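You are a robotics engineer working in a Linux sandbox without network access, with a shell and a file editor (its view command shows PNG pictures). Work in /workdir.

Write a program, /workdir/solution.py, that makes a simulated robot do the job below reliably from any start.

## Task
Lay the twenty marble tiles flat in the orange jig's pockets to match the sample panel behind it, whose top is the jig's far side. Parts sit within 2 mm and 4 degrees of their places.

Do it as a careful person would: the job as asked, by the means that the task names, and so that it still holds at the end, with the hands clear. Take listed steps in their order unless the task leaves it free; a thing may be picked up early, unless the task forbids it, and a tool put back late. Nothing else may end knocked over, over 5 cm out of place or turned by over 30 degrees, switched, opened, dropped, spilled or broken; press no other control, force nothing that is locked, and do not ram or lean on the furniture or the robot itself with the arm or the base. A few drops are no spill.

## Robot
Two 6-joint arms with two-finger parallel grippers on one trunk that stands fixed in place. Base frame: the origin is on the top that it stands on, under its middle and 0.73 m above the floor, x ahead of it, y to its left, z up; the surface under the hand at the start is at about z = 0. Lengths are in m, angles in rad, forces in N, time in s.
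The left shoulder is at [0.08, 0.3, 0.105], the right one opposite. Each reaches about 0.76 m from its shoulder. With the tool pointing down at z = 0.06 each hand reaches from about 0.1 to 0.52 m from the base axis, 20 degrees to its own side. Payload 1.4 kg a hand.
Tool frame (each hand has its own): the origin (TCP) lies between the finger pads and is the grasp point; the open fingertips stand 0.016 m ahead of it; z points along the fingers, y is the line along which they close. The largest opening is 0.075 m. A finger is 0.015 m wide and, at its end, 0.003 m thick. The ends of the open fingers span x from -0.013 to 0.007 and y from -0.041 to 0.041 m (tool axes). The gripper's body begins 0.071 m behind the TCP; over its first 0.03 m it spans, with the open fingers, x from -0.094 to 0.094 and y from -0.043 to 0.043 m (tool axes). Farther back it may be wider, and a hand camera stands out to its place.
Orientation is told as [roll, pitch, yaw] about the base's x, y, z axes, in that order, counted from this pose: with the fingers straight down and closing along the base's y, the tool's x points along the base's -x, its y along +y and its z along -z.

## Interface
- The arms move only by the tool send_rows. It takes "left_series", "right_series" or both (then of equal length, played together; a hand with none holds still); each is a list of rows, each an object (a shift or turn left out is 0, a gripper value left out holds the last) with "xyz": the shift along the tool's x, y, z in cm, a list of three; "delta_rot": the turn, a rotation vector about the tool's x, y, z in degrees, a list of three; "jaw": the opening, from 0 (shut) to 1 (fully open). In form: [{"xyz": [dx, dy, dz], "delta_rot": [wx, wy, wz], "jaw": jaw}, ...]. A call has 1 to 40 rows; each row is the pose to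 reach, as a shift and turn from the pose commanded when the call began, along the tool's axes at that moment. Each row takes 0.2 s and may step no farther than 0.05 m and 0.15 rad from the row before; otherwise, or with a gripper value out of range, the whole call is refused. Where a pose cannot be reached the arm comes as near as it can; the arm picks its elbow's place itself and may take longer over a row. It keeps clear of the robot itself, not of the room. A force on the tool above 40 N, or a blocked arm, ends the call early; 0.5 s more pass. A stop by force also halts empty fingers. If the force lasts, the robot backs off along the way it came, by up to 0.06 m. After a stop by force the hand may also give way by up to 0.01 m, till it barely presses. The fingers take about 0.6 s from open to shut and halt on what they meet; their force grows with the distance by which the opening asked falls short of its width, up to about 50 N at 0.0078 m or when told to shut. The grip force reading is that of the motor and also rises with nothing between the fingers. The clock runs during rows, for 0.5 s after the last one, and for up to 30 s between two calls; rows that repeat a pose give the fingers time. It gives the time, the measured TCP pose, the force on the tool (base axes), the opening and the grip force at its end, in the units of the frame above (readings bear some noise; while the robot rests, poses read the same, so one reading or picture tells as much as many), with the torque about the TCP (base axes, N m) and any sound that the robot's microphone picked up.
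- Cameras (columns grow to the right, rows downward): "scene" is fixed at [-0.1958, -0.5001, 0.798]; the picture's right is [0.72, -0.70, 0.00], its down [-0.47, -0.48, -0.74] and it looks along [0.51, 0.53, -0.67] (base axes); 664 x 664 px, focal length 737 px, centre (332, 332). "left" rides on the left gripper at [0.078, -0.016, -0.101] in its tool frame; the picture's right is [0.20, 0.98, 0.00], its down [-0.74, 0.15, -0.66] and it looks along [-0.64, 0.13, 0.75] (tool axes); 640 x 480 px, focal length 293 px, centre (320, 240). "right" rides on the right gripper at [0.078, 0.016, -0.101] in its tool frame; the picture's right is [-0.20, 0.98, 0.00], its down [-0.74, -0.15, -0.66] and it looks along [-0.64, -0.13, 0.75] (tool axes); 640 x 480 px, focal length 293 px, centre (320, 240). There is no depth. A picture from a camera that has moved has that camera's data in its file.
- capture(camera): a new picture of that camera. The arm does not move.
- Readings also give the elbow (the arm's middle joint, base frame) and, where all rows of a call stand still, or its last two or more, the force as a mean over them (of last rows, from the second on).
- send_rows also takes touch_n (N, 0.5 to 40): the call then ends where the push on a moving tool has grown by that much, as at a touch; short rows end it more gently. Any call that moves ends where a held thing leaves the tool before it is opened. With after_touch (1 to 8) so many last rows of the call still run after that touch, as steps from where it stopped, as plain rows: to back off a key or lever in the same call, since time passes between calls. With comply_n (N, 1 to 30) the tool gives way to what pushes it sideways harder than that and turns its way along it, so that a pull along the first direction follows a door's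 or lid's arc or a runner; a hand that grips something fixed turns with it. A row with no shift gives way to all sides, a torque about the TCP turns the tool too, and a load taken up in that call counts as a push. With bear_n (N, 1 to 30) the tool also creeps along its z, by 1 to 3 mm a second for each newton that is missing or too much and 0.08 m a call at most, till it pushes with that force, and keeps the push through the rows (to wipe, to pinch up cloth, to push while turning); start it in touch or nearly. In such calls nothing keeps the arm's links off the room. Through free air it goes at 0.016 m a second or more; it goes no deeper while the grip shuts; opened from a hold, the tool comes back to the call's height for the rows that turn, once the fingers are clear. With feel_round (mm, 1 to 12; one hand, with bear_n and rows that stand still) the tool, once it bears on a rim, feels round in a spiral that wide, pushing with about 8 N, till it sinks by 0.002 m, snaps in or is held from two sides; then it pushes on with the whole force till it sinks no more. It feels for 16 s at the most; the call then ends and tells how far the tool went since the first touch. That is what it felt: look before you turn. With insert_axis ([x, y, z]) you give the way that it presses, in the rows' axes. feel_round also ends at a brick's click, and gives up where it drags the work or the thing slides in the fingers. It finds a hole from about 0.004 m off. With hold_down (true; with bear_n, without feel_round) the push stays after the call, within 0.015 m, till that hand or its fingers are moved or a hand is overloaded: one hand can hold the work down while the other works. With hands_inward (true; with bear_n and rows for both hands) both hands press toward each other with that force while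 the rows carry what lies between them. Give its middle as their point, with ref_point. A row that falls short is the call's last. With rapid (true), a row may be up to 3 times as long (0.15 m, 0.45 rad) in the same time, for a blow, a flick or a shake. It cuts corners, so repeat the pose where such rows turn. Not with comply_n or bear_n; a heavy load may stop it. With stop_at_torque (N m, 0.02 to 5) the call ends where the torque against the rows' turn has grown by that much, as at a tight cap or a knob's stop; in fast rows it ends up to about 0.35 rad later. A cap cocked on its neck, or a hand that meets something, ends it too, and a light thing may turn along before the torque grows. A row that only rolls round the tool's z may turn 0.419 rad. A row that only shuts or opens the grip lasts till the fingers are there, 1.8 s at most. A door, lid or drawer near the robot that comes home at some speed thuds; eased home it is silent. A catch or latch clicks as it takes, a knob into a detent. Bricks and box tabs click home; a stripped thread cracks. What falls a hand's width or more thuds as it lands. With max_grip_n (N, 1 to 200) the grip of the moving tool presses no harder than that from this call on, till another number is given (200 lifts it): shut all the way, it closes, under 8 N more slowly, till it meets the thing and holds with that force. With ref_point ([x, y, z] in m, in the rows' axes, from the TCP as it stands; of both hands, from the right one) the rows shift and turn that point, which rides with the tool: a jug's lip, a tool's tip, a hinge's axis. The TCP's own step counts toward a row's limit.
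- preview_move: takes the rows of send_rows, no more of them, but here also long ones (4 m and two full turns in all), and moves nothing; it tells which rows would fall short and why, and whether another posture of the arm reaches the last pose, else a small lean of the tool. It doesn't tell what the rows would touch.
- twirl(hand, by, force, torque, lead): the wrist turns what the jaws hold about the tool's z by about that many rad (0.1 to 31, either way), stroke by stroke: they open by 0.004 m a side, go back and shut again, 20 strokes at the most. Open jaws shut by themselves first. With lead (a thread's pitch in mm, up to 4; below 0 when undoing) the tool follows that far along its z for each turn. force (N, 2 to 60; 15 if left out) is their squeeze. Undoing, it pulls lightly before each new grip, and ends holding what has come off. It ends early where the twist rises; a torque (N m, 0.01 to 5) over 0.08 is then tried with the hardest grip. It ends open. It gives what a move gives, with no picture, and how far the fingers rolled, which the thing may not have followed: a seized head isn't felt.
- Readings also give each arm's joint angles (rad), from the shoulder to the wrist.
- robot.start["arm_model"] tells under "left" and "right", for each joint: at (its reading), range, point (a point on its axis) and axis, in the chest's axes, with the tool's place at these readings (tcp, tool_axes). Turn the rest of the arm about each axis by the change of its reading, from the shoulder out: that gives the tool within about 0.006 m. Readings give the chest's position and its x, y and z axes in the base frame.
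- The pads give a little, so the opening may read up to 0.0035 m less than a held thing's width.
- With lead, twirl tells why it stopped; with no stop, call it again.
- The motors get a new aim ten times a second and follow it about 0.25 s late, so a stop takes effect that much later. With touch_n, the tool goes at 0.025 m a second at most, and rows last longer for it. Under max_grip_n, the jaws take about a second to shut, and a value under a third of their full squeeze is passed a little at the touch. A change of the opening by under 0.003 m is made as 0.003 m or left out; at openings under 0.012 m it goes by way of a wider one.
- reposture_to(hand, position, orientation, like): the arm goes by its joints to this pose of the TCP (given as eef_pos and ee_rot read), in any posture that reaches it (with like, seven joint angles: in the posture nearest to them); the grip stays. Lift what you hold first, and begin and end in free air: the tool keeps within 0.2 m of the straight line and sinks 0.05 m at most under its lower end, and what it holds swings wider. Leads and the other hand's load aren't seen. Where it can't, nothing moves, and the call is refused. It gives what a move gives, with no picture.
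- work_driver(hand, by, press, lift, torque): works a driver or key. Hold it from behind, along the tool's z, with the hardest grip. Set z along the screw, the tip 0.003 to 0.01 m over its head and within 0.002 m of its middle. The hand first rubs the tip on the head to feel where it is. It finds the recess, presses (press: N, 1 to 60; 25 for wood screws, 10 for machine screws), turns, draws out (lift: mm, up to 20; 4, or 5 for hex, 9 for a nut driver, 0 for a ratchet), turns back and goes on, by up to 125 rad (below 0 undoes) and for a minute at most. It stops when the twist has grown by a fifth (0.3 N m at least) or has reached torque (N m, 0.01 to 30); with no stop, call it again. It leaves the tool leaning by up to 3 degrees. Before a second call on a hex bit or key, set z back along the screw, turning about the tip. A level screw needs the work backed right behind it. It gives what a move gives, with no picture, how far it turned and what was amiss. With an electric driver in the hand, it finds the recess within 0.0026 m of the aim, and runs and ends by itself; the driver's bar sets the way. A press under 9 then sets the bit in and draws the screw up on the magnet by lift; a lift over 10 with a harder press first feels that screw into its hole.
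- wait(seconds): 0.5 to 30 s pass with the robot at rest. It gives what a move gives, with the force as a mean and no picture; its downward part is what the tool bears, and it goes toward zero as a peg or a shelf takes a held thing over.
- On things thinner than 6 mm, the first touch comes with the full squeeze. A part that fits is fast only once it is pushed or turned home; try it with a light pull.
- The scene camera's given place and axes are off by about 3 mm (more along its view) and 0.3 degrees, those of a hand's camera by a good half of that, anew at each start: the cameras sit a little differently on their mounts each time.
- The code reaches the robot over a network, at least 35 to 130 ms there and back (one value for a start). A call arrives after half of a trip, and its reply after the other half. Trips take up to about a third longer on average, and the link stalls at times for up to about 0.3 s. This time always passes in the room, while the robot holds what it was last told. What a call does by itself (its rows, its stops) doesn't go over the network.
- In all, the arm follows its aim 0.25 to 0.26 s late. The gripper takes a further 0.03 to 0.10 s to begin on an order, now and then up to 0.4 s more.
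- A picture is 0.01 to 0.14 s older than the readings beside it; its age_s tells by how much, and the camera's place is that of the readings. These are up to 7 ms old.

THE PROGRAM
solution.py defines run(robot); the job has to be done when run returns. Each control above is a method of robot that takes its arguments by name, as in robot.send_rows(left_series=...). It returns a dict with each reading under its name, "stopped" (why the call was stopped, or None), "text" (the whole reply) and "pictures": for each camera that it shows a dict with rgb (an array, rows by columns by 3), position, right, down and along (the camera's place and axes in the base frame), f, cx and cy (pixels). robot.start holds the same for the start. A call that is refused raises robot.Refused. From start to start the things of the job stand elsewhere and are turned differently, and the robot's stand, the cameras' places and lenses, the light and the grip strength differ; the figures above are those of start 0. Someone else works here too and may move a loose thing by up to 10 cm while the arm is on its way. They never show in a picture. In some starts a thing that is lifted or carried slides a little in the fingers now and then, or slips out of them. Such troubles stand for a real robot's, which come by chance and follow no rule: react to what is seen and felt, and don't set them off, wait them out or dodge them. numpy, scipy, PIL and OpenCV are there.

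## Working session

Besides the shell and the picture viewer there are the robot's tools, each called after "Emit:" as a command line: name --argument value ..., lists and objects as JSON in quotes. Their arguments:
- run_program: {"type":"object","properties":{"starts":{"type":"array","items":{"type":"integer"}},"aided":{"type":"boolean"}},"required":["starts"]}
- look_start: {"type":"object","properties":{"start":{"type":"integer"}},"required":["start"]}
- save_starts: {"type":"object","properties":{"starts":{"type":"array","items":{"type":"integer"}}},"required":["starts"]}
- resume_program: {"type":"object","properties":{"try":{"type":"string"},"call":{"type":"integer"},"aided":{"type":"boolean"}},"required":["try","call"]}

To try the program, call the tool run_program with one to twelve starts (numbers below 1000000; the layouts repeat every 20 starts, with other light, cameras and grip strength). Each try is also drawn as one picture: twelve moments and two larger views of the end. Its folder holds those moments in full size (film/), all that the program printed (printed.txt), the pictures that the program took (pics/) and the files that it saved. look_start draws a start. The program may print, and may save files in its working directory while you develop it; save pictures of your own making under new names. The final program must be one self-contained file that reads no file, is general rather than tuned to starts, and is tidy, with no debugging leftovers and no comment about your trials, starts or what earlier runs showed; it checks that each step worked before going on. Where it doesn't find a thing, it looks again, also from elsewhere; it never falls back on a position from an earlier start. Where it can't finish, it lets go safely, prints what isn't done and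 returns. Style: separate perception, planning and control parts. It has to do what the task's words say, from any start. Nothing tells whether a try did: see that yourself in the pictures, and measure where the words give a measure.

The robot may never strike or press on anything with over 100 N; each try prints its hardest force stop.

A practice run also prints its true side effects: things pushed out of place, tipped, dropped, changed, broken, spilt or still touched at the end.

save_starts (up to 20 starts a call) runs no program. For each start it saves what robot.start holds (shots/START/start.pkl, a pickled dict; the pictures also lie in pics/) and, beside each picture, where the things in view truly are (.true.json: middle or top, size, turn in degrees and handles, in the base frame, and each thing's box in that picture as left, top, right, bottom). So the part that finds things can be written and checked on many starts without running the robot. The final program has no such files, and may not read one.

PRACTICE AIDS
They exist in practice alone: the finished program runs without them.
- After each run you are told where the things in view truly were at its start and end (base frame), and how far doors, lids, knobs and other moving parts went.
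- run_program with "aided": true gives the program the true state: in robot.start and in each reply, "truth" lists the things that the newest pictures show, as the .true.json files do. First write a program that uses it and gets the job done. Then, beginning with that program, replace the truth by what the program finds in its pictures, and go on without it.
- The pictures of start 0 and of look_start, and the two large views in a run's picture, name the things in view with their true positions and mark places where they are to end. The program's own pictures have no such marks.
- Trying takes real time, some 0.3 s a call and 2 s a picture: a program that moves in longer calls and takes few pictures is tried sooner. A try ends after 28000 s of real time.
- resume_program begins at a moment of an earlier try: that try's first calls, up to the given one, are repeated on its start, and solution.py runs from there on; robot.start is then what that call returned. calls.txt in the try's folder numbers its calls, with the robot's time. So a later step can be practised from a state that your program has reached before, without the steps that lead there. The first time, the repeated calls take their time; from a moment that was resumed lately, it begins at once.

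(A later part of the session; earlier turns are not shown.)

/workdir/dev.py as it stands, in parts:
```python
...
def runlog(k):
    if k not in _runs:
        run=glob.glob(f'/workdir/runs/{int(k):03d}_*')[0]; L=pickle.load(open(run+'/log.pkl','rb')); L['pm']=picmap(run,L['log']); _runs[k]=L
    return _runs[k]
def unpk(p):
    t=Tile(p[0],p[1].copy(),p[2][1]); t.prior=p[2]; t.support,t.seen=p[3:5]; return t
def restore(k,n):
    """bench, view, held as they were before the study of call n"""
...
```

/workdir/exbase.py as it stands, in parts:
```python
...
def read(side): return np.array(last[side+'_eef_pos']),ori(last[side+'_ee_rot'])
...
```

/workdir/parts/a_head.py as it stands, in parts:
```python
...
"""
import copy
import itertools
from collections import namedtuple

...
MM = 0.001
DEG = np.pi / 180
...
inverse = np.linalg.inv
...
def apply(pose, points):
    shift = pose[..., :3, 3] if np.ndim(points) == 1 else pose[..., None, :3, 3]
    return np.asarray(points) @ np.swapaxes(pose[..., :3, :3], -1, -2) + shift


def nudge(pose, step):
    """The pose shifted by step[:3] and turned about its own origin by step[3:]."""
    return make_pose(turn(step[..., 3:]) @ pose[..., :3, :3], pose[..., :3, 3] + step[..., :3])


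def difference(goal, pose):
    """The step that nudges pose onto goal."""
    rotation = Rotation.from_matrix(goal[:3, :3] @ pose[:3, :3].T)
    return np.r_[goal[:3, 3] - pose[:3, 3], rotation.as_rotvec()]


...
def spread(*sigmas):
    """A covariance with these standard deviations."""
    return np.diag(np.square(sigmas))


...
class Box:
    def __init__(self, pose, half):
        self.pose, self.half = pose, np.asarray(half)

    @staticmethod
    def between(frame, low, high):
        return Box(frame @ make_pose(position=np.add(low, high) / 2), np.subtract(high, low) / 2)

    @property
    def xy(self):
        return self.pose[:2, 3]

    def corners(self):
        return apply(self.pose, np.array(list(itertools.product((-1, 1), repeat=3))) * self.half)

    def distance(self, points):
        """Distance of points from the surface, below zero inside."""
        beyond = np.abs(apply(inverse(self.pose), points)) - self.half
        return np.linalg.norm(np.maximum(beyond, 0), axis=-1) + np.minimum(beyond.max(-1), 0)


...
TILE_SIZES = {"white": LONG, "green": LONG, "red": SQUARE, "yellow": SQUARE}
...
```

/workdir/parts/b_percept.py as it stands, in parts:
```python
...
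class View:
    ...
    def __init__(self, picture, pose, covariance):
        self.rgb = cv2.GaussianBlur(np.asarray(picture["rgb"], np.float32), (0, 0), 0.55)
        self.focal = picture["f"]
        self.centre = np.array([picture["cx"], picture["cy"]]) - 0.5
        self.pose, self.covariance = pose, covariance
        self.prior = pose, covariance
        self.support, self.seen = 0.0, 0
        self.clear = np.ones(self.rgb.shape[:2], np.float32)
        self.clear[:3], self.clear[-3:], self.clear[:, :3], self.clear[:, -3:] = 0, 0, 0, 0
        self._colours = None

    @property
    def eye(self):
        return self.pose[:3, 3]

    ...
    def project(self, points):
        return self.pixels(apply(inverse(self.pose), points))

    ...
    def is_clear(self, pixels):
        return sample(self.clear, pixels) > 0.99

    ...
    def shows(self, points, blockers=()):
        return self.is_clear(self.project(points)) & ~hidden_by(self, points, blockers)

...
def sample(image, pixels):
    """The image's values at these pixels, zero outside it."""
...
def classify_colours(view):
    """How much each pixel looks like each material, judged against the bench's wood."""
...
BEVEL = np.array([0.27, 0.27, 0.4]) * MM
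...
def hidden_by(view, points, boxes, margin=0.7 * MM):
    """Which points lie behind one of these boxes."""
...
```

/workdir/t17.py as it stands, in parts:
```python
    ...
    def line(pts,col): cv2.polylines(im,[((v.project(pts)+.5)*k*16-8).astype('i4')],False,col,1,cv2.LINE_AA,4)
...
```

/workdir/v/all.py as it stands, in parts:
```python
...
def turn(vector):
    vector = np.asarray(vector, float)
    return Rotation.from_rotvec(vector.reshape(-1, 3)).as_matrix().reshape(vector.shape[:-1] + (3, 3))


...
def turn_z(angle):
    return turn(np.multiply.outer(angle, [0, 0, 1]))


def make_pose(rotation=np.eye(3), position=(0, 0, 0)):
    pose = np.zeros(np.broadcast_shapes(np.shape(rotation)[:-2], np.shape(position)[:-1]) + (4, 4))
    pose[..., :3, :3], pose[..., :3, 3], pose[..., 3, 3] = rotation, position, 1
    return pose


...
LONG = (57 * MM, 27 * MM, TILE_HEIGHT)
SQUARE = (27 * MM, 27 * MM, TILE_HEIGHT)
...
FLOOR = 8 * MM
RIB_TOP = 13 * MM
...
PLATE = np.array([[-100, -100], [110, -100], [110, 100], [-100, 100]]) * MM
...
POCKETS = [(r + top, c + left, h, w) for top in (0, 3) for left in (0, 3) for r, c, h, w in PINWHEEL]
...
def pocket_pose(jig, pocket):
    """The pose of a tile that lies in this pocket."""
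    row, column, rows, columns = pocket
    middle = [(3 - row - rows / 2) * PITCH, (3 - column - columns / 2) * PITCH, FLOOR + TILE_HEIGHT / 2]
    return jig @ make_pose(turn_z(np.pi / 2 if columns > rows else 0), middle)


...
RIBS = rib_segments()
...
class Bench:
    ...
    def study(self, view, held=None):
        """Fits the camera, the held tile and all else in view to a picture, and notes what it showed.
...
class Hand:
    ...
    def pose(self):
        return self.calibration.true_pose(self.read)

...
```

```bash
cd /workdir && cp -r parts old/parts_v2 && cat > parts/b_psearch.py <<'EOF'


# ---- Weighing many poses at once -----------------------------------------------------

STRETCH = 9 * MM
CHANCE_EDGE = 0.3


@functools.lru_cache
def probes(size):
    """For a box: short stretches of its edges with the two faces that meet there, and spots on its faces with theirs."""
    half, unit = np.array(size) / 2, np.eye(3)
    ticks = [(np.arange(count) + 0.5) / count * 2 - 1 for count in np.round(2 * half / STRETCH)]
    stretches, meeting, spots, normals = [], [], [], []
    for a, b, c in ((0, 1, 2), (1, 2, 0), (2, 0, 1)):
        for first, second, tick in itertools.product((-unit[b], unit[b]), (-unit[c], unit[c]), ticks[a]):
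            stretches.append(first + second + np.outer(tick + np.linspace(-0.7, 0.7, 4) / len(ticks[a]), unit[a]))
            meeting.append([first, second])
        for normal, u, v in itertools.product((-unit[a], unit[a]), ticks[b], ticks[c]):
            spots.append(normal + u * unit[b] + v * unit[c])
            normals.append(normal)
    return np.array(stretches) * (half - BEVEL), np.array(meeting), np.array(spots) * half, np.array(normals)


def evidence(view, tile, poses, others):
    """How much the picture's edges and colours speak for each of these poses of the tile; zero is neutral.

    Also gives what a perfect match of the parts that show would have scored.
    """
    stretches, meeting, spots, normals = probes(TILE_SIZES[tile.colour])
    eyes = apply(inverse(poses), view.eye)
    others = [other for other in others if np.linalg.norm(other.xy - tile.xy) < 0.13]

    facing = (np.einsum("gfk,nk->ngf", meeting, eyes) > np.abs(meeting) @ tile.half).any(-1)
    owner, index = np.nonzero(facing)
    points = apply(poses[owner], stretches[index])
    pixels = view.project(points)
    along = pixels[:, -1] - pixels[:, 0]
    length = np.linalg.norm(along, axis=1) + 1e-6
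    across, down = (sample(image, pixels).mean(1) for image in view.slopes)
    strength = np.linalg.norm(across * along[:, 1:] - down * along[:, :1], axis=1) / length
    weight = np.minimum(length / 9, 1) * view.is_clear(pixels).all(1) * ~hidden_by(view, points.mean(1), others)
    score, most = (np.bincount(owner, weight * (value - CHANCE_EDGE), len(poses)) for value in (strength, 1))

    slant = (eyes @ normals.T - np.abs(normals) @ tile.half) / np.linalg.norm(eyes, axis=1, keepdims=True)
    owner, index = np.nonzero(slant > 0.1)
    points = apply(poses[owner], spots[index][:, None])[:, 0]
    weight = 0.3 * slant[owner, index] * view.shows(points, others)
    likeness = sample(view.colours[tile.colour], view.project(points))
    return score + np.bincount(owner, weight * (2 * likeness - 1), len(poses)), most + np.bincount(owner, weight, len(poses))


def best_pose(merit, poses, covariance, rounds=4):
    """The pose of greatest merit, sought in ever smaller random steps from the best of these poses."""
    rng = np.random.default_rng(0)
    merits = merit(poses)
    for scale in 0.6 ** np.arange(rounds):
        leaders = poses[np.argsort(-merits)[:20]]
        steps = rng.multivariate_normal(np.zeros(6), covariance * scale ** 2, (15, len(leaders)))
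        poses = np.concatenate([leaders, nudge(leaders, steps).reshape(-1, 4, 4)])
        merits = merit(poses)
    return poses[merits.argmax()], merits.max()


def poses_round(pose, covariance, count):
    steps = np.random.default_rng(0).multivariate_normal(np.zeros(6), covariance, count)
    return nudge(pose, np.r_[np.zeros((1, 6)), steps])
EOF
python - <<'EOF'
import re
p='/workdir/parts/a_head.py'; s=open(p).read()
s=s.replace("import copy\nimport itertools","import copy\nimport functools\nimport itertools")
s=s.replace('''    rotation = Rotation.from_matrix(goal[:3, :3] @ pose[:3, :3].T)
    return np.r_[goal[:3, 3] - pose[:3, 3], rotation.as_rotvec()]''','''    rotation = Rotation.from_matrix(goal[..., :3, :3] @ np.swapaxes(pose[..., :3, :3], -1, -2))
    return np.concatenate([goal[..., :3, 3] - pose[..., :3, 3], rotation.as_rotvec()], -1)''')
open(p,'w').write(s)
p='/workdir/parts/b_percept.py'; s=open(p).read()
s=s.replace('''        self._colours = None
''','')
s=s.replace('''    @property
    def colours(self):
        if self._colours is None:
            self._colours = classify_colours(self)
        return self._colours
''','''    @functools.cached_property
    def colours(self):
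        return classify_colours(self)

    @functools.cached_property
    def slopes(self):
        """The colours' slopes to the right and downward, scaled so that a plain edge comes to about one."""
        smooth = np.sqrt(cv2.GaussianBlur(self.rgb, (0, 0), 0.5) + 4)
        across, down = (cv2.Sobel(smooth, cv2.CV_32F, *order, scale=0.125) for order in ((1, 0), (0, 1)))
        scale = cv2.dilate(np.sqrt(np.sum(across ** 2 + down ** 2, axis=2)), np.ones((5, 5)))[..., None] + 0.12
        return across / scale, down / scale
''')
open(p,'w').write(s)
EOF
cat > t27.py <<'EOF'
# held tile: global search on every look of a run
from dev import *
k=int(sys.argv[1]); L=runlog(k); last=None
for n,s in L['states'].items():
    if not s['held']: continue
    b,v,h,s,cam=restore(k,n); H=s['hands'][cam]
    if H['opening']<.01: continue
    tool=H['pose']; axes=np.kron(np.eye(2),tool[:3,:3]); others=list(b.laid.values())+b.loose
    def tf(p): return np.round(axes.T@difference(p,h.prior[0])/np.r_[[MM]*3,[DEG]*3],1)
    cov=axes@spread(2.5*MM,.5*MM,2.5*MM,.5*DEG,3*DEG,.5*DEG)@axes.T
    t0=time.time(); merit=lambda P: evidence(v,h,P,[])[0]
    p,m=best_pose(merit,poses_round(h.prior[0],cov,1200),cov/9); t1=time.time()-t0
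    e0,most=evidence(v,h,h.prior[0][None],[])
    h2=unpk(s['held']); b.study(v,h2); old=v.prior[0]@inverse(v.pose)@h2.pose
    v.pose=v.prior[0]
    key=np.round((inverse(tool)@h.prior[0])[:3,3]*1e5).tolist()
    if key!=last: print(h.colour,cam,round(H['opening']*1000)); last=key
    print('  ',n,tf(p),'m %.1f prior %.1f most %.1f'%(m,e0[0],most[0]),'| old',tf(old),'%.2f m %.1f'%(h2.support,merit(old[None])[0]),'t %.2f'%t1)
EOF
python t27.py 9 2>&1 | grep -v Warn
```

```text
  normals = along[:, ::-1] * [-1, 1] / np.linalg.norm(along, axis=1, keepdims=True)
  widths = np.abs(along[:, 0] * down[:, 1] - along[:, 1] * down[:, 0]) / np.linalg.norm(along, axis=1)
green left 26
   24 [-1.4  0.2  3.  -0.6 -2.  -0.2] m 10.0 prior 8.6 most 14.8 | old [-0.6 -0.   1.4  0.  -1.3 -0.1] 0.98 m 8.7 t 0.14
   28 [ 0.9 -0.5 -1.3 -0.2  1.6 -0.6] m 9.0 prior 6.7 most 14.8 | old [ 0.3 -0.6 -0.4 -0.1  1.  -0.5] 0.95 m 8.8 t 0.10
green left 26
   47 [-0.4 -0.4  1.   0.  -0.8 -0.4] m 9.7 prior 7.5 most 14.8 | old [-0.1  0.2  0.4  0.1 -0.3  0.3] 0.84 m 8.0 t 0.12
   51 [ 0.  -0.3  0.1 -0.4 -1.  -0.3] m 8.7 prior 7.3 most 14.8 | old [ 0.1  0.1 -0.   0.1 -0.2  0.1] 0.78 m 7.6 t 0.11
green left 26
   67 [-0.3 -0.4  2.1  0.  -0.8 -0.5] m 9.3 prior 5.9 most 14.8 | old [-0.2 -0.5  1.6 -0.1 -0.4 -0.2] 0.89 m 8.6 t 0.11
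   71 [ 1.  -0.3 -0.7  0.1  2.8 -0.8] m 9.2 prior 4.8 most 14.8 | old [ 0.1 -0.4  1.3 -0.  -0.2 -0.2] 0.89 m 8.1 t 0.11
white left 26
   87 [ 0.8 -0.5 -2.   0.7  1.2 -1.2] m 7.4 prior 3.9 most 14.8 | old [ 0.3 -0.4 -0.9  0.1  1.5 -0.7] 1.00 m 7.5 t 0.11
   91 [ 0.9 -0.5 -1.9  0.1  1.8 -1.2] m 8.6 prior 5.3 most 14.8 | old [ 0.5 -0.5 -1.3  0.1  1.4 -0.7] 1.00 m 8.4 t 0.12
   93 [ 1.  -0.6 -1.9  0.1  2.  -1.1] m 8.8 prior 5.2 most 14.8 | old [ 0.5 -0.5 -1.3  0.2  1.3 -0.8] 1.00 m 8.4 t 0.12
red left 26
   141 [ 0.9 -1.5 -0.8  0.2  3.2 -0.8] m 5.3 prior 3.6 most 9.3 | old [-0.1 -0.4  0.6 -0.   0.5 -0.1] 0.72 m 3.9 t 0.08
   144 [-4.1  0.7  5.8 -0.6 -4.1 -0.7] m 6.4 prior 2.2 most 9.3 | old [-0.1 -0.4  0.5 -0.1  0.4 -0.2] 0.60 m 2.3 t 0.08
white left 56
   159 [-0.9  0.2  1.3  1.  -2.2  0.2] m 14.2 prior 11.6 most 17.7 | old [ 0.3 -0.3 -0.8  0.2  1.7 -0.1] 0.99 m 12.3 t 0.11
   164 [-0.8  0.2  1.   0.  -1.6  0.1] m 13.6 prior 11.9 most 17.7 | old [-0.2 -0.2  0.2 -0.  -1.1 -0.2] 1.00 m 13.2 t 0.10
   167 [-0.9  0.3  1.3  0.1 -2.1  0.1] m 13.4 prior 11.4 most 17.7 | old [-0.3 -0.2  0.3 -0.  -1.3 -0.2] 0.99 m 12.9 t 0.09
green left 26
   198 [ 0.1  0.3  1.3 -0.6  0.2 -0.7] m 11.1 prior 7.8 most 15.8 | old [ 0.7 -0.1  0.4 -0.1 -0.  -0.2] 0.79 m 10.3 t 0.11
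   203 [ 0.7 -0.5  0.1 -0.4 -0.4 -0.1] m 8.4 prior 4.3 most 15.8 | old [ 1.4 -0.5 -0.8 -0.2  0.6 -0.5] 0.95 m 8.2 t 0.16
   207 [ 0.8 -0.6 -0.3 -0.4 -0.3 -0.3] m 9.9 prior 4.8 most 15.8 | old [ 1.3 -0.5 -0.8 -0.2  0.4 -0.6] 0.95 m 9.7 t 0.11
   211 [ 1.3 -0.7 -2.  -0.4 -0.8 -0.7] m 9.2 prior 5.0 most 15.8 | old [ 0.5 -0.   0.8  0.  -0.8 -0.1] 0.73 m 6.5 t 0.11
   214 [ 1.2 -0.7 -0.6  0.1  0.2 -0.2] m 10.0 prior 4.8 most 15.8 | old [ 1.3 -0.5 -0.7 -0.1  0.5 -0.6] 0.94 m 9.5 t 0.10
   219 [ 1.4 -0.6 -1.1 -0.2  0.6 -0.6] m 9.8 prior 5.2 most 15.8 | old [ 0.4 -0.   1.   0.1 -1.1 -0.1] 0.71 m 7.0 t 0.10
green left 57
   233 [ 0.5 -0.5  0.5 -1.1  3.2 -0.9] m 12.4 prior 8.1 most 18.5 | old [ 0.9 -0.3 -0.   0.   3.  -0.2] 0.98 m 12.2 t 0.10
   236 [ 0.7 -0.3  0.5 -0.3 -0.4 -0.2] m 11.2 prior 7.1 most 18.5 | old [ 1.1 -0.1 -0.1  0.  -0.  -0.1] 0.97 m 10.9 t 0.10
   239 [ 1.1 -0.3 -0.4  0.3  3.2 -0.1] m 11.7 prior 8.1 most 18.5 | old [ 1.3 -0.3 -0.4  0.  -0.2 -0.1] 0.91 m 11.0 t 0.10
   242 [ 1.  -0.2  0.  -0.8  3.8 -0.5] m 11.5 prior 7.9 most 18.5 | old [ 1.1 -0.  -0.1  0.1  0.2  0. ] 0.85 m 10.4 t 0.10
white right 26
   263 [ 0.3  0.3 -0.7  0.9 -0.5 -0.4] m 10.7 prior 10.4 most 14.8 | old [ 0.1 -0.1 -0.5 -0.1 -0.   0.2] 0.78 m 10.2 t 0.12
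   268 [ 0.1  0.5 -0.5  0.5 -0.5 -0.8] m 10.8 prior 10.3 most 14.8 | old [ 0.2  0.1 -0.7 -0.1  0.   0.2] 0.82 m 10.5 t 0.15
   272 [ 0.3  0.5 -0.8  0.8 -0.  -0.8] m 11.2 prior 10.6 most 14.8 | old [ 0.3  0.  -0.8 -0.   0.1  0.2] 0.78 m 10.6 t 0.11
green right 26
   288 [-1.5 -0.7  0.6  0.6  1.   0.4] m 10.1 prior 5.5 most 14.8 | old [-1.  -0.2 -0.1 -0.   1.3 -0.2] 0.79 m 9.2 t 0.12
   294 [ 0.4  0.3 -2.1  0.4  3.4 -0.6] m 10.2 prior 7.0 most 14.8 | old [-0.6 -0.1 -0.2 -0.1  0.2  0. ] 0.83 m 9.7 t 0.15
   296 [ 0.7  0.6 -2.7  0.7  3.5 -0. ] m 9.1 prior 5.3 most 14.8 | old [-0.8 -0.3  0.1 -0.2 -0.1 -0.2] 0.87 m 7.7 t 0.09
   302 [ 0.1  0.1 -1.3 -0.3  3.  -0.2] m 9.7 prior 6.8 most 14.8 | old [-0.7 -0.2 -0.1 -0.2  0.2 -0.1] 0.84 m 9.1 t 0.09
   304 [-1.4 -0.5  1.6  1.  -1.4 -0.2] m 9.0 prior 5.1 most 14.8 | old [-0.7 -0.3 -0.1 -0.2  0.  -0.2] 0.85 m 8.3 t 0.14
white right 26
   319 [-0.2  0.7 -0.2 -0.1  0.1 -0.2] m 9.1 prior 6.3 most 15.5 | old [ 0.4  0.5 -3.1  0.  -3.9  0.2] 0.74 m 7.8 t 0.11
   328 [ 0.   0.7 -1.3  0.4 -1.7  0.2] m 9.1 prior 4.9 most 15.5 | old [-0.2  0.5 -1.  -0.  -0.9  0.3] 0.80 m 7.8 t 0.14
   332 [-0.4  0.7 -0.7 -0.5 -2.2  0.2] m 8.9 prior 3.8 most 15.5 | old [-0.2  0.6 -1.2  0.1 -0.4  0.3] 0.70 m 7.1 t 0.11
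   334 [ 1.1  0.8 -1.1  0.1  2.1  0.2] m 9.1 prior 3.9 most 15.5 | old [-0.2  0.5 -1.3  0.  -0.4  0.4] 0.66 m 6.9 t 0.12
   344 [-0.8  0.3  0.1 -0.2 -2.6  0.6] m 8.6 prior 4.2 most 15.5 | old [-0.1  0.5 -1.4  0.1  0.6  0.5] 0.73 m 7.2 t 0.11
   347 [-0.3  0.6 -0.5 -0.2 -1.9  0.4] m 9.9 prior 5.2 most 15.5 | old [-0.1  0.5 -1.3 -0.1 -1.1  0.4] 0.75 m 8.8 t 0.11
white right 26
   376 [ 0.9  0.4  1.3 -0.1  0.6  0.4] m 10.1 prior 5.7 most 14.8 | old [ 1.7  0.6 -1.2  0.  -0.5  0.3] 0.77 m 9.8 t 0.11
   379 [ 1.4  0.7  0.2 -0.6  0.6 -0.2] m 10.2 prior 5.0 most 14.8 | old [ 1.3  0.3  0.3 -0.   1.5  0.5] 0.72 m 9.3 t 0.14
   383 [ 1.3  0.8  1.1 -0.6  1.4 -0.6] m 10.6 prior 4.8 most 14.8 | old [ 1.2  0.3  0.6 -0.   1.5  0.4] 0.87 m 9.9 t 0.11
white right 26
   409 [ 0.2  0.6 -1.1 -0.4  0.1 -0.3] m 8.3 prior 6.3 most 14.8 | old [ 0.3  0.4 -1.5  0.1  2.   0.4] 0.92 m 8.0 t 0.10
   413 [ 0.2  0.5  0.6  0.7 -4.  -0.1] m 7.6 prior 4.3 most 14.8 | old [ 1.9  0.4 -1.8  0.1 -2.1  0.2] 0.87 m 6.0 t 0.12
   416 [-0.2  0.4 -0.3 -0.3 -0.5  0.2] m 8.1 prior 5.3 most 14.8 | old [-0.1  0.4 -0.5  0.1  0.2  0.3] 0.93 m 7.9 t 0.11
   420 [ 0.2  0.4 -0.9  0.8  0.3 -0. ] m 7.9 prior 5.9 most 14.8 | old [ 2.5  0.4 -2.1  0.1 -3.   0.2] 0.87 m 5.4 t 0.11
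green right 26
   441 [ 1.5  0.8 -1.8  0.1  2.8 -0.2] m 11.1 prior 6.7 most 15.5 | old [ 1.4  0.5 -1.9  0.1  2.2  0.4] 0.88 m 9.8 t 0.11
   448 [ 3.4  0.6 -3.1  0.3 -1.8  0.7] m 10.3 prior 6.4 most 15.5 | old [ 1.2  0.5 -1.8  0.1  2.1  0.5] 0.90 m 9.5 t 0.11
red right 26
   465 [ 0.7  0.6 -1.4 -0.2  3.4  0.2] m 8.2 prior 4.8 most 10.2 | old [ 0.3  0.4 -0.8  0.2  2.9  0.1] 1.00 m 8.0 t 0.09
   468 [ 1.5  0.7 -2.3  0.1  4.3  0.3] m 8.2 prior 5.5 most 10.2 | old [-0.4  0.1 -0.   0.1  2.3  0. ] 0.91 m 6.0 t 0.12
white right 26
   488 [ 0.1  0.6 -1.5  0.1  0.5  0.3] m 10.5 prior 6.3 most 15.0 | old [-0.5  0.3 -0.6 -0.   0.9  0.6] 0.85 m 9.8 t 0.12
   494 [ 0.5  0.5 -1.4 -0.2  1.   0.7] m 9.0 prior 6.1 most 15.0 | old [ 2.   0.6 -1.9  0.2 -2.4  0.2] 0.72 m 6.5 t 0.08
   497 [-0.7  0.5 -0.4 -0.8  0.1  0.3] m 9.9 prior 4.8 most 15.0 | old [-0.5  0.3 -0.6  0.1  0.3  0.6] 0.92 m 9.8 t 0.10
   500 [ 0.1  0.7 -1.5 -0.4  0.6  0.2] m 8.5 prior 4.3 most 15.0 | old [ 1.9  0.5 -2.2  0.1 -1.8  0.3] 0.82 m 5.8 t 0.10
   504 [ 0.4  0.8 -4.2  0.6 -2.2 -0.1] m 10.1 prior 4.9 most 15.0 | old [-0.5  0.3 -0.7  0.1  0.3  0.6] 0.92 m 9.9 t 0.11
   508 [ 0.2  0.5 -1.4 -0.3  0.2  0.6] m 9.0 prior 5.2 most 15.0 | old [ 2.1  0.5 -2.2  0.1 -2.6  0.3] 0.80 m 5.8 t 0.11
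   512 [-0.5  0.4 -0.6 -0.3 -0.5  0.4] m 10.2 prior 5.1 most 15.0 | old [ 2.2  0.5 -2.2  0.1 -3.   0.1] 0.72 m 7.6 t 0.11
   517 [2.6 0.5 0.9 0.4 6.7 0.5] m 10.1 prior 5.9 most 15.0 | old [-0.8  0.2 -0.9  0.1 -3.4  0.4] 1.00 m 9.7 t 0.11
   521 [-1.2  0.3 -0.4 -0.2 -3.9 -0.4] m 9.4 prior 7.5 most 15.0 | old [ 1.5  0.4 -2.6  0.  -5.3  0.3] 0.84 m 6.1 t 0.11
   525 [-0.6  0.4 -1.2  0.1 -3.6  0.6] m 9.9 prior 6.0 most 15.0 | old [-0.7  0.4 -1.   0.  -3.2  0.2] 0.90 m 9.7 t 0.11
yellow right 26
   541 [-0.5  0.6  2.2 -0.1 -1.6 -0.2] m 8.3 prior 3.7 most 8.3 | old [ 0.   0.5  1.3  0.2 -1.5  0.2] 1.00 m 7.9 t 0.08
   546 [-3.7  0.1  6.1  0.1 -4.9  1. ] m 7.4 prior 4.9 most 8.3 | old [ 1.3  0.1 -0.8  0.1 -1.3  0.1] 0.97 m 6.0 t 0.08
   552 [-4.1  0.2  6.4 -0.5 -5.6 -0.4] m 7.4 prior 5.0 most 8.3 | old [ 1.2 -0.1 -0.6 -0.  -1.2  0. ] 1.00 m 6.0 t 0.09
   554 [-2.4  0.1  2.2 -0.5  5.2  0.3] m 6.6 prior 3.3 most 8.3 | old [ 1.1 -0.1 -0.5  0.  -1.4  0. ] 1.00 m 6.3 t 0.08
yellow right 26
   571 [-0.6 -0.8  0.4 -1.1  0.1 -0.6] m 4.1 prior 3.1 most 6.4 | old [-0.1  0.1 -0.4  0.   0.1  0. ] 0.97 m 3.7 t 0.12
yellow right 26
   593 [-0.7  0.3  1.6  0.3  5.1 -0.4] m 7.3 prior 6.4 most 10.2 | old [-0.1  0.   0.1  0.   3.3  0.1] 0.93 m 7.1 t 0.09
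   597 [ 1.3  1.  -1.4 -0.4  1.1 -0.9] m 7.7 prior 5.3 most 10.2 | old [ 1.3  0.1 -1.  -0.1 -5.5  0.1] 0.47 m 5.0 t 0.09
   600 [-0.6  0.7  1.  -0.5 -1.1 -0.5] m 7.2 prior 6.3 most 10.2 | old [ 0.   0.  -0.1 -0.1 -0.3  0.1] 0.76 m 6.4 t 0.09
   603 [ 0.7  0.9 -1.2 -0.3 -0.6 -0.8] m 7.7 prior 6.8 most 10.2 | old [ 0.1  0.4 -0.2 -0.  -0.7  0.3] 0.93 m 7.5 t 0.08
   606 [-0.7  0.6  0.9  0.5 -1.3 -0.5] m 7.1 prior 6.4 most 10.2 | old [-0.3  0.1 -0.1 -0.1  2.7  0.1] 0.88 m 5.7 t 0.08
green left 26
   625 [-0.1 -0.4  0.4 -0.7 -0.3 -0.2] m 11.5 prior 7.4 most 15.8 | old [-0.8  0.1  1.   0.1 -1.2  0.3] 0.87 m 9.0 t 0.11
   630 [-1.2 -0.3  1.8 -0.5 -1.3 -0.4] m 10.8 prior 7.1 most 15.8 | old [ 0.2 -0.5 -0.4 -0.3 -0.5 -0.2] 0.98 m 9.6 t 0.10
   632 [-0.6 -0.5  1.1 -0.5 -0.9 -0.3] m 11.4 prior 7.3 most 15.8 | old [-0.4 -0.2  0.5 -0.1 -0.9 -0. ] 0.76 m 9.8 t 0.11
```

```bash
cd /workdir && cat >> parts/b_psearch.py <<'EOF'


RELIEF_STEP, RELIEF_SIZE = 0.5 * MM, 721


def resting_poses(size, jig, tiles, places):
    """How a box of this size comes to lie on the bench, the jig and these tiles, when let down at each (x, y, yaw)."""
    middle = places[:, :2].mean(0)

    def cells(points):
        return np.round((points[..., :2] - middle) / RELIEF_STEP + RELIEF_SIZE // 2).astype(np.int32)

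    relief = np.zeros((RELIEF_SIZE, RELIEF_SIZE), np.float32)
    cv2.fillConvexPoly(relief, cells(apply(jig, np.insert(PLATE, 2, 0, axis=1))), FLOOR)
    for ends in apply(jig, RIBS.reshape(-1, 3)).reshape(-1, 2, 3):
        cv2.line(relief, *map(tuple, cells(ends).tolist()), RIB_TOP, 1, cv2.LINE_4)
    for tile in sorted(tiles, key=lambda tile: tile.pose[2, 3]):
        cv2.fillConvexPoly(relief, cv2.convexHull(cells(tile.corners())), tile.corners()[:, 2].max())

    corners = np.array([(1, 1), (-1, 1), (-1, -1), (1, -1), (1, 1)]) * size[:2] / 2
    rim = np.concatenate([np.linspace(a, b, int(np.linalg.norm(b - a) / (0.8 * RELIEF_STEP))) for a, b in zip(corners, corners[1:])])
    level = make_pose(turn_z(places[:, 2]), np.insert(places[:, :2], 2, 0, axis=1))
    under = np.clip(cells(apply(level, np.insert(rim, 2, 0, axis=1))), 0, RELIEF_SIZE - 1)
    runs = len(rim) // 5
    heights = relief[under[..., 1], under[..., 0]][:, :5 * runs].reshape(-1, runs, 5).max(2)
    rim = np.float32(rim[2:5 * runs:5])

    slopes = np.zeros((len(places), 2), np.float32)
    steps = np.float32(list(itertools.product((0, -1, 1, -2, 2), repeat=2)))
    for stride in 0.25 * 0.5 ** np.arange(6, dtype=np.float32):
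        lifts = ((heights - slopes @ rim.T)[:, None] - stride * steps @ rim.T).max(2)
        slopes += stride * steps[lifts.argmin(1)]
    tilts = turn(np.c_[np.arctan(slopes[:, 1]), -np.arctan(slopes[:, 0]), np.zeros(len(slopes))])
    return level @ make_pose(tilts, lifts.min(1)[:, None] * [0, 0, 1]) @ make_pose(position=(0, 0, size[2] / 2))


@functools.lru_cache
def ways_to_lie(size):
    """Poses, from its proper one, that a tile can have in or on its pocket; also which of them are seated."""
    pocket = next(pocket for pocket in POCKETS if pocket[2:] == ((2, 1) if size == LONG else (1, 1)))
    proper = pocket_pose(np.eye(4), pocket)
    shifts, yaws = np.array([-3.5, -2.5, -1.7, -0.8, -0.4, 0, 0.4, 0.8, 1.7, 2.5, 3.5]) * MM, np.array([-6, -3, -1.2, 0, 1.2, 3, 6]) * DEG
    places = np.array(list(itertools.product(shifts, shifts, yaws))) + [*proper[:2, 3], 0]
    poses = inverse(proper) @ resting_poses(size, np.eye(4), [], places)
    return poses, poses[:, 2, 3] < 0.5 * MM
EOF
cat > t28.py <<'EOF'
# seat test on the looks of a run
from dev import *
for size in (LONG,SQUARE):
    t0=time.time(); P,F=ways_to_lie(size); print(len(P),F.sum(),time.time()-t0,np.unique(np.round(P[:,2,3]*2000)/2,return_counts=True))
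k=int(sys.argv[1]); L=runlog(k)
for n in map(int,sys.argv[2:]):
    b,v,h,s,cam=restore(k,n); b.study(v,h); laid=list(b.laid.values()); out=[]; t0=time.time()
    for t in laid: t.pose=t.prior[0]
    for p,t in sorted(b.laid.items(),key=lambda x:POCKETS.index(x[0])):
        P,F=ways_to_lie(TILE_SIZES[t.colour]); e,most=evidence(v,t,t.prior[0]@P,[o for o in laid if o is not t]+([h] if h else []))
        if most[F].max()>2: out.append('%d%s:%.1f/%.0f(%+.1f)'%(POCKETS.index(p),t.colour[0],e[F].max(),most[F].max(),e[F].max()-e[~F].max()))
    print(n,' '.join(out),'t %.1f'%(time.time()-t0))
EOF
python t28.py 9 33 56 76 98 131 149 172 224 247 277 309 352 388 425 453 473 529 559 610 637 639 641 643 2>&1 | grep -v "Warn\|normals =\|widths ="
```

```text
847 55 0.06056952476501465 (array([0. , 2.5, 3. , 3.5, 4. , 4.5, 5. ]), array([ 55, 237,  78,  16,  50,  41, 370]))
847 93 0.02291274070739746 (array([0. , 2.5, 3. , 3.5, 4. , 4.5, 5. ]), array([ 93, 296, 103,   6,  43,  13, 293]))
33 11g:9.3/26(-0.5) t 0.0
56 11g:10.6/22(+0.4) 12g:11.5/26(+0.5) t 0.1
76 10g:12.5/26(-0.6) 11g:8.9/20(+1.0) 12g:14.4/27(+3.1) t 0.1
98 3w:16.3/26(+1.4) 10g:11.0/27(+3.2) 11g:11.2/17(+2.1) 12g:0.6/13(-0.9) t 0.2
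131 0w:-3.4/24(-1.1) 3w:12.6/22(+2.1) 10g:9.4/25(+5.8) 11g:2.8/10(+0.7) 12g:3.4/21(+0.7) t 0.3
149 0w:-2.3/20(-0.3) 3w:15.7/21(+3.8) 4r:6.3/14(+0.3) 10g:7.5/11(+0.8) 11g:9.7/17(+1.4) t 0.3
172 0w:-2.8/19(-2.7) 1w:12.7/21(+2.8) 3w:17.0/24(+4.1) 4r:7.7/15(+1.9) 10g:2.1/4(+0.1) t 0.4
224 1w:9.7/18(+1.8) 3w:3.6/4(+0.5) 4r:3.8/7(+0.7) 8g:9.1/26(-0.5) 11g:6.8/13(+0.2) 12g:4.9/16(+0.4) t 0.5
247 0w:-2.3/10(-1.5) 1w:4.7/8(-0.1) 3w:11.3/15(+2.4) 4r:2.4/8(-0.4) 10g:10.6/21(+1.7) 11g:6.6/14(-1.3) 12g:10.1/21(+2.0) 13g:12.9/24(+3.3) t 0.6
277 1w:6.0/13(+1.4) 3w:6.0/8(+1.5) 8g:10.1/21(+1.5) 10g:11.7/22(+4.1) 11g:9.7/20(+0.4) 12g:12.1/25(-1.0) 13g:11.5/22(+1.5) 15w:17.0/26(+1.2) t 0.7
309 0w:-3.5/12(-1.8) 1w:13.4/21(+1.3) 3w:1.9/4(-1.1) 4r:4.9/14(-0.2) 6g:11.3/26(-0.9) 8g:3.8/12(-1.3) 12g:7.3/15(+2.0) 13g:3.2/5(+1.2) 15w:11.6/21(+1.9) t 0.8
352 0w:-1.4/7(-0.2) 3w:9.0/19(+1.1) 4r:2.4/9(-0.5) 6g:10.6/27(+1.5) 8g:9.8/26(-0.1) 10g:9.0/17(+1.6) 11g:7.8/16(+0.3) 12g:4.8/9(+0.6) 13g:2.3/5(+0.0) 15w:10.5/17(+0.4) 16w:17.4/26(+1.0) t 0.9
388 0w:-1.2/5(-0.2) 3w:8.8/12(+2.9) 6g:9.2/20(-0.9) 8g:5.2/9(+0.9) 10g:8.7/17(+2.0) 11g:7.6/17(-1.8) 12g:14.3/25(+4.3) 13g:8.4/15(+2.4) 15w:5.6/13(-0.1) 16w:11.0/16(+2.7) 17w:18.3/26(+2.0) t 1.1
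425 1w:6.2/16(+2.7) 6g:10.5/23(+2.2) 8g:10.7/19(+2.4) 10g:7.9/16(+0.7) 11g:4.0/9(+0.2) 12g:10.8/19(+2.3) 13g:9.5/17(+0.9) 15w:9.8/18(+2.2) 16w:15.2/25(+2.5) 17w:19.2/26(+5.5) 18w:17.2/23(+2.8) t 1.2
453 0w:-2.8/12(+0.2) 1w:10.1/19(+2.8) 3w:7.2/14(+1.7) 4r:7.4/16(+2.0) 6g:8.9/15(+1.0) 7g:14.2/23(+3.1) 8g:14.3/21(+3.8) 11g:6.9/9(+0.5) 15w:7.2/10(+1.0) 16w:14.7/23(+3.8) 17w:3.6/5(+0.1) t 1.2
473 1w:2.1/7(+0.3) 3w:5.2/11(+0.1) 6g:11.0/24(+2.4) 7g:13.1/24(+3.2) 8g:5.2/10(+0.0) 10g:8.3/18(+1.6) 11g:6.7/17(+0.6) 12g:9.2/15(+2.4) 13g:9.7/14(+2.2) 15w:14.5/19(+2.1) 16w:15.7/27(+1.4) 17w:15.5/24(+2.2) 18w:15.1/20(+3.3) 19r:9.6/15(+0.2) t 1.5
529 0w:-1.9/11(-1.6) 1w:9.6/16(+1.6) 2w:12.0/23(-5.6) 3w:16.6/21(+2.7) 4r:8.2/13(-0.1) 6g:3.3/11(+0.4) 7g:11.2/21(+1.5) 8g:12.7/22(+2.8) 10g:5.8/11(-0.5) 11g:13.2/23(+1.3) 12g:2.8/4(-0.2) 15w:10.3/16(+0.9) 16w:16.9/23(+3.2) 17w:6.5/9(+1.1) 19r:5.5/7(+0.9) t 1.6
559 0w:-2.5/12(-0.3) 1w:7.5/12(+1.3) 2w:5.9/12(-1.9) 3w:9.5/12(+2.7) 4r:2.3/8(-0.9) 6g:0.3/5(-0.4) 7g:2.6/6(+0.6) 8g:1.4/6(-0.2) 10g:9.9/17(+2.0) 11g:8.4/17(+0.2) 12g:11.4/24(+0.2) 13g:11.5/25(+0.3) 14y:9.6/13(+1.7) 15w:9.6/13(+1.7) 16w:10.7/13(+4.3) 17w:12.9/21(+4.3) 18w:14.6/25(+2.9) 19r:6.5/10(+2.4) t 1.9
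610 0w:-0.6/19(+2.8) 1w:9.1/12(+1.3) 2w:10.7/25(-5.1) 3w:14.3/24(+2.3) 4r:6.2/12(+1.1) 6g:12.9/20(+3.6) 7g:11.6/26(+0.8) 8g:11.5/23(+0.8) 9y:10.0/14(+0.9) 10g:1.6/3(-1.0) 11g:5.7/11(-0.2) 15w:6.9/9(-0.4) 16w:18.1/23(+2.2) 17w:2.5/5(-0.5) t 1.9
637 0w:-2.6/19(+0.6) 1w:10.8/20(+2.8) 2w:5.1/25(-9.7) 3w:14.1/20(+2.9) 4r:6.4/12(+1.7) 5g:13.1/23(+1.4) 6g:13.2/20(+4.4) 7g:10.2/19(-0.2) 8g:12.7/19(+2.6) 9y:9.4/15(-0.3) 10g:4.6/8(-0.0) 11g:7.0/10(+0.9) 15w:3.1/4(-0.5) t 2.0
639 0w:0.2/21(+0.4) 1w:5.6/9(+0.8) 2w:10.5/19(-4.6) 3w:13.9/18(-0.9) 4r:5.6/14(-0.6) 5g:10.9/18(+0.8) 6g:13.5/21(+1.9) 7g:9.1/15(-1.9) 8g:12.8/18(+0.2) 9y:10.6/16(+1.3) 10g:6.3/12(+1.0) 11g:11.6/24(-0.8) 12g:13.3/26(+2.6) 13g:12.7/19(+3.4) 14y:6.5/10(-0.2) 15w:15.6/20(-0.2) 16w:12.9/17(+2.1) 17w:0.5/2(-0.6) 18w:10.0/15(-0.0) 19r:7.7/16(-0.4) t 2.0
641 0w:-0.7/24(+0.0) 1w:9.6/17(+2.4) 2w:7.4/19(-4.3) 3w:15.3/22(+3.8) 4r:6.7/13(+0.8) 5g:5.2/10(-0.6) 6g:5.7/9(+2.3) 7g:8.1/14(+1.6) 8g:8.3/16(+1.0) 9y:6.3/9(+0.9) 10g:6.4/9(-0.7) 11g:14.0/24(+2.0) 12g:9.0/19(+1.3) 13g:3.9/9(-0.0) 14y:9.4/12(+2.0) 15w:13.0/16(+0.8) 16w:10.8/14(+1.6) 17w:5.3/7(+0.9) 18w:14.3/20(+3.0) 19r:3.1/4(+0.3) t 2.1
643 0w:-3.3/10(-0.4) 1w:7.1/12(+1.9) 2w:5.8/15(-3.4) 3w:7.4/10(+2.8) 4r:1.9/7(+0.8) 5g:4.3/8(+1.1) 6g:6.2/11(+1.3) 7g:10.1/15(+0.4) 8g:8.0/18(+1.5) 9y:5.3/9(+1.5) 10g:6.8/11(+2.3) 11g:8.0/16(-1.0) 12g:11.4/22(+0.4) 13g:13.0/22(+2.3) 14y:8.1/10(+2.6) 15w:13.3/19(+3.1) 16w:13.5/19(+2.1) 17w:5.6/7(-0.1) 18w:11.8/17(+3.4) 19r:8.4/16(+2.5) t 2.3
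```

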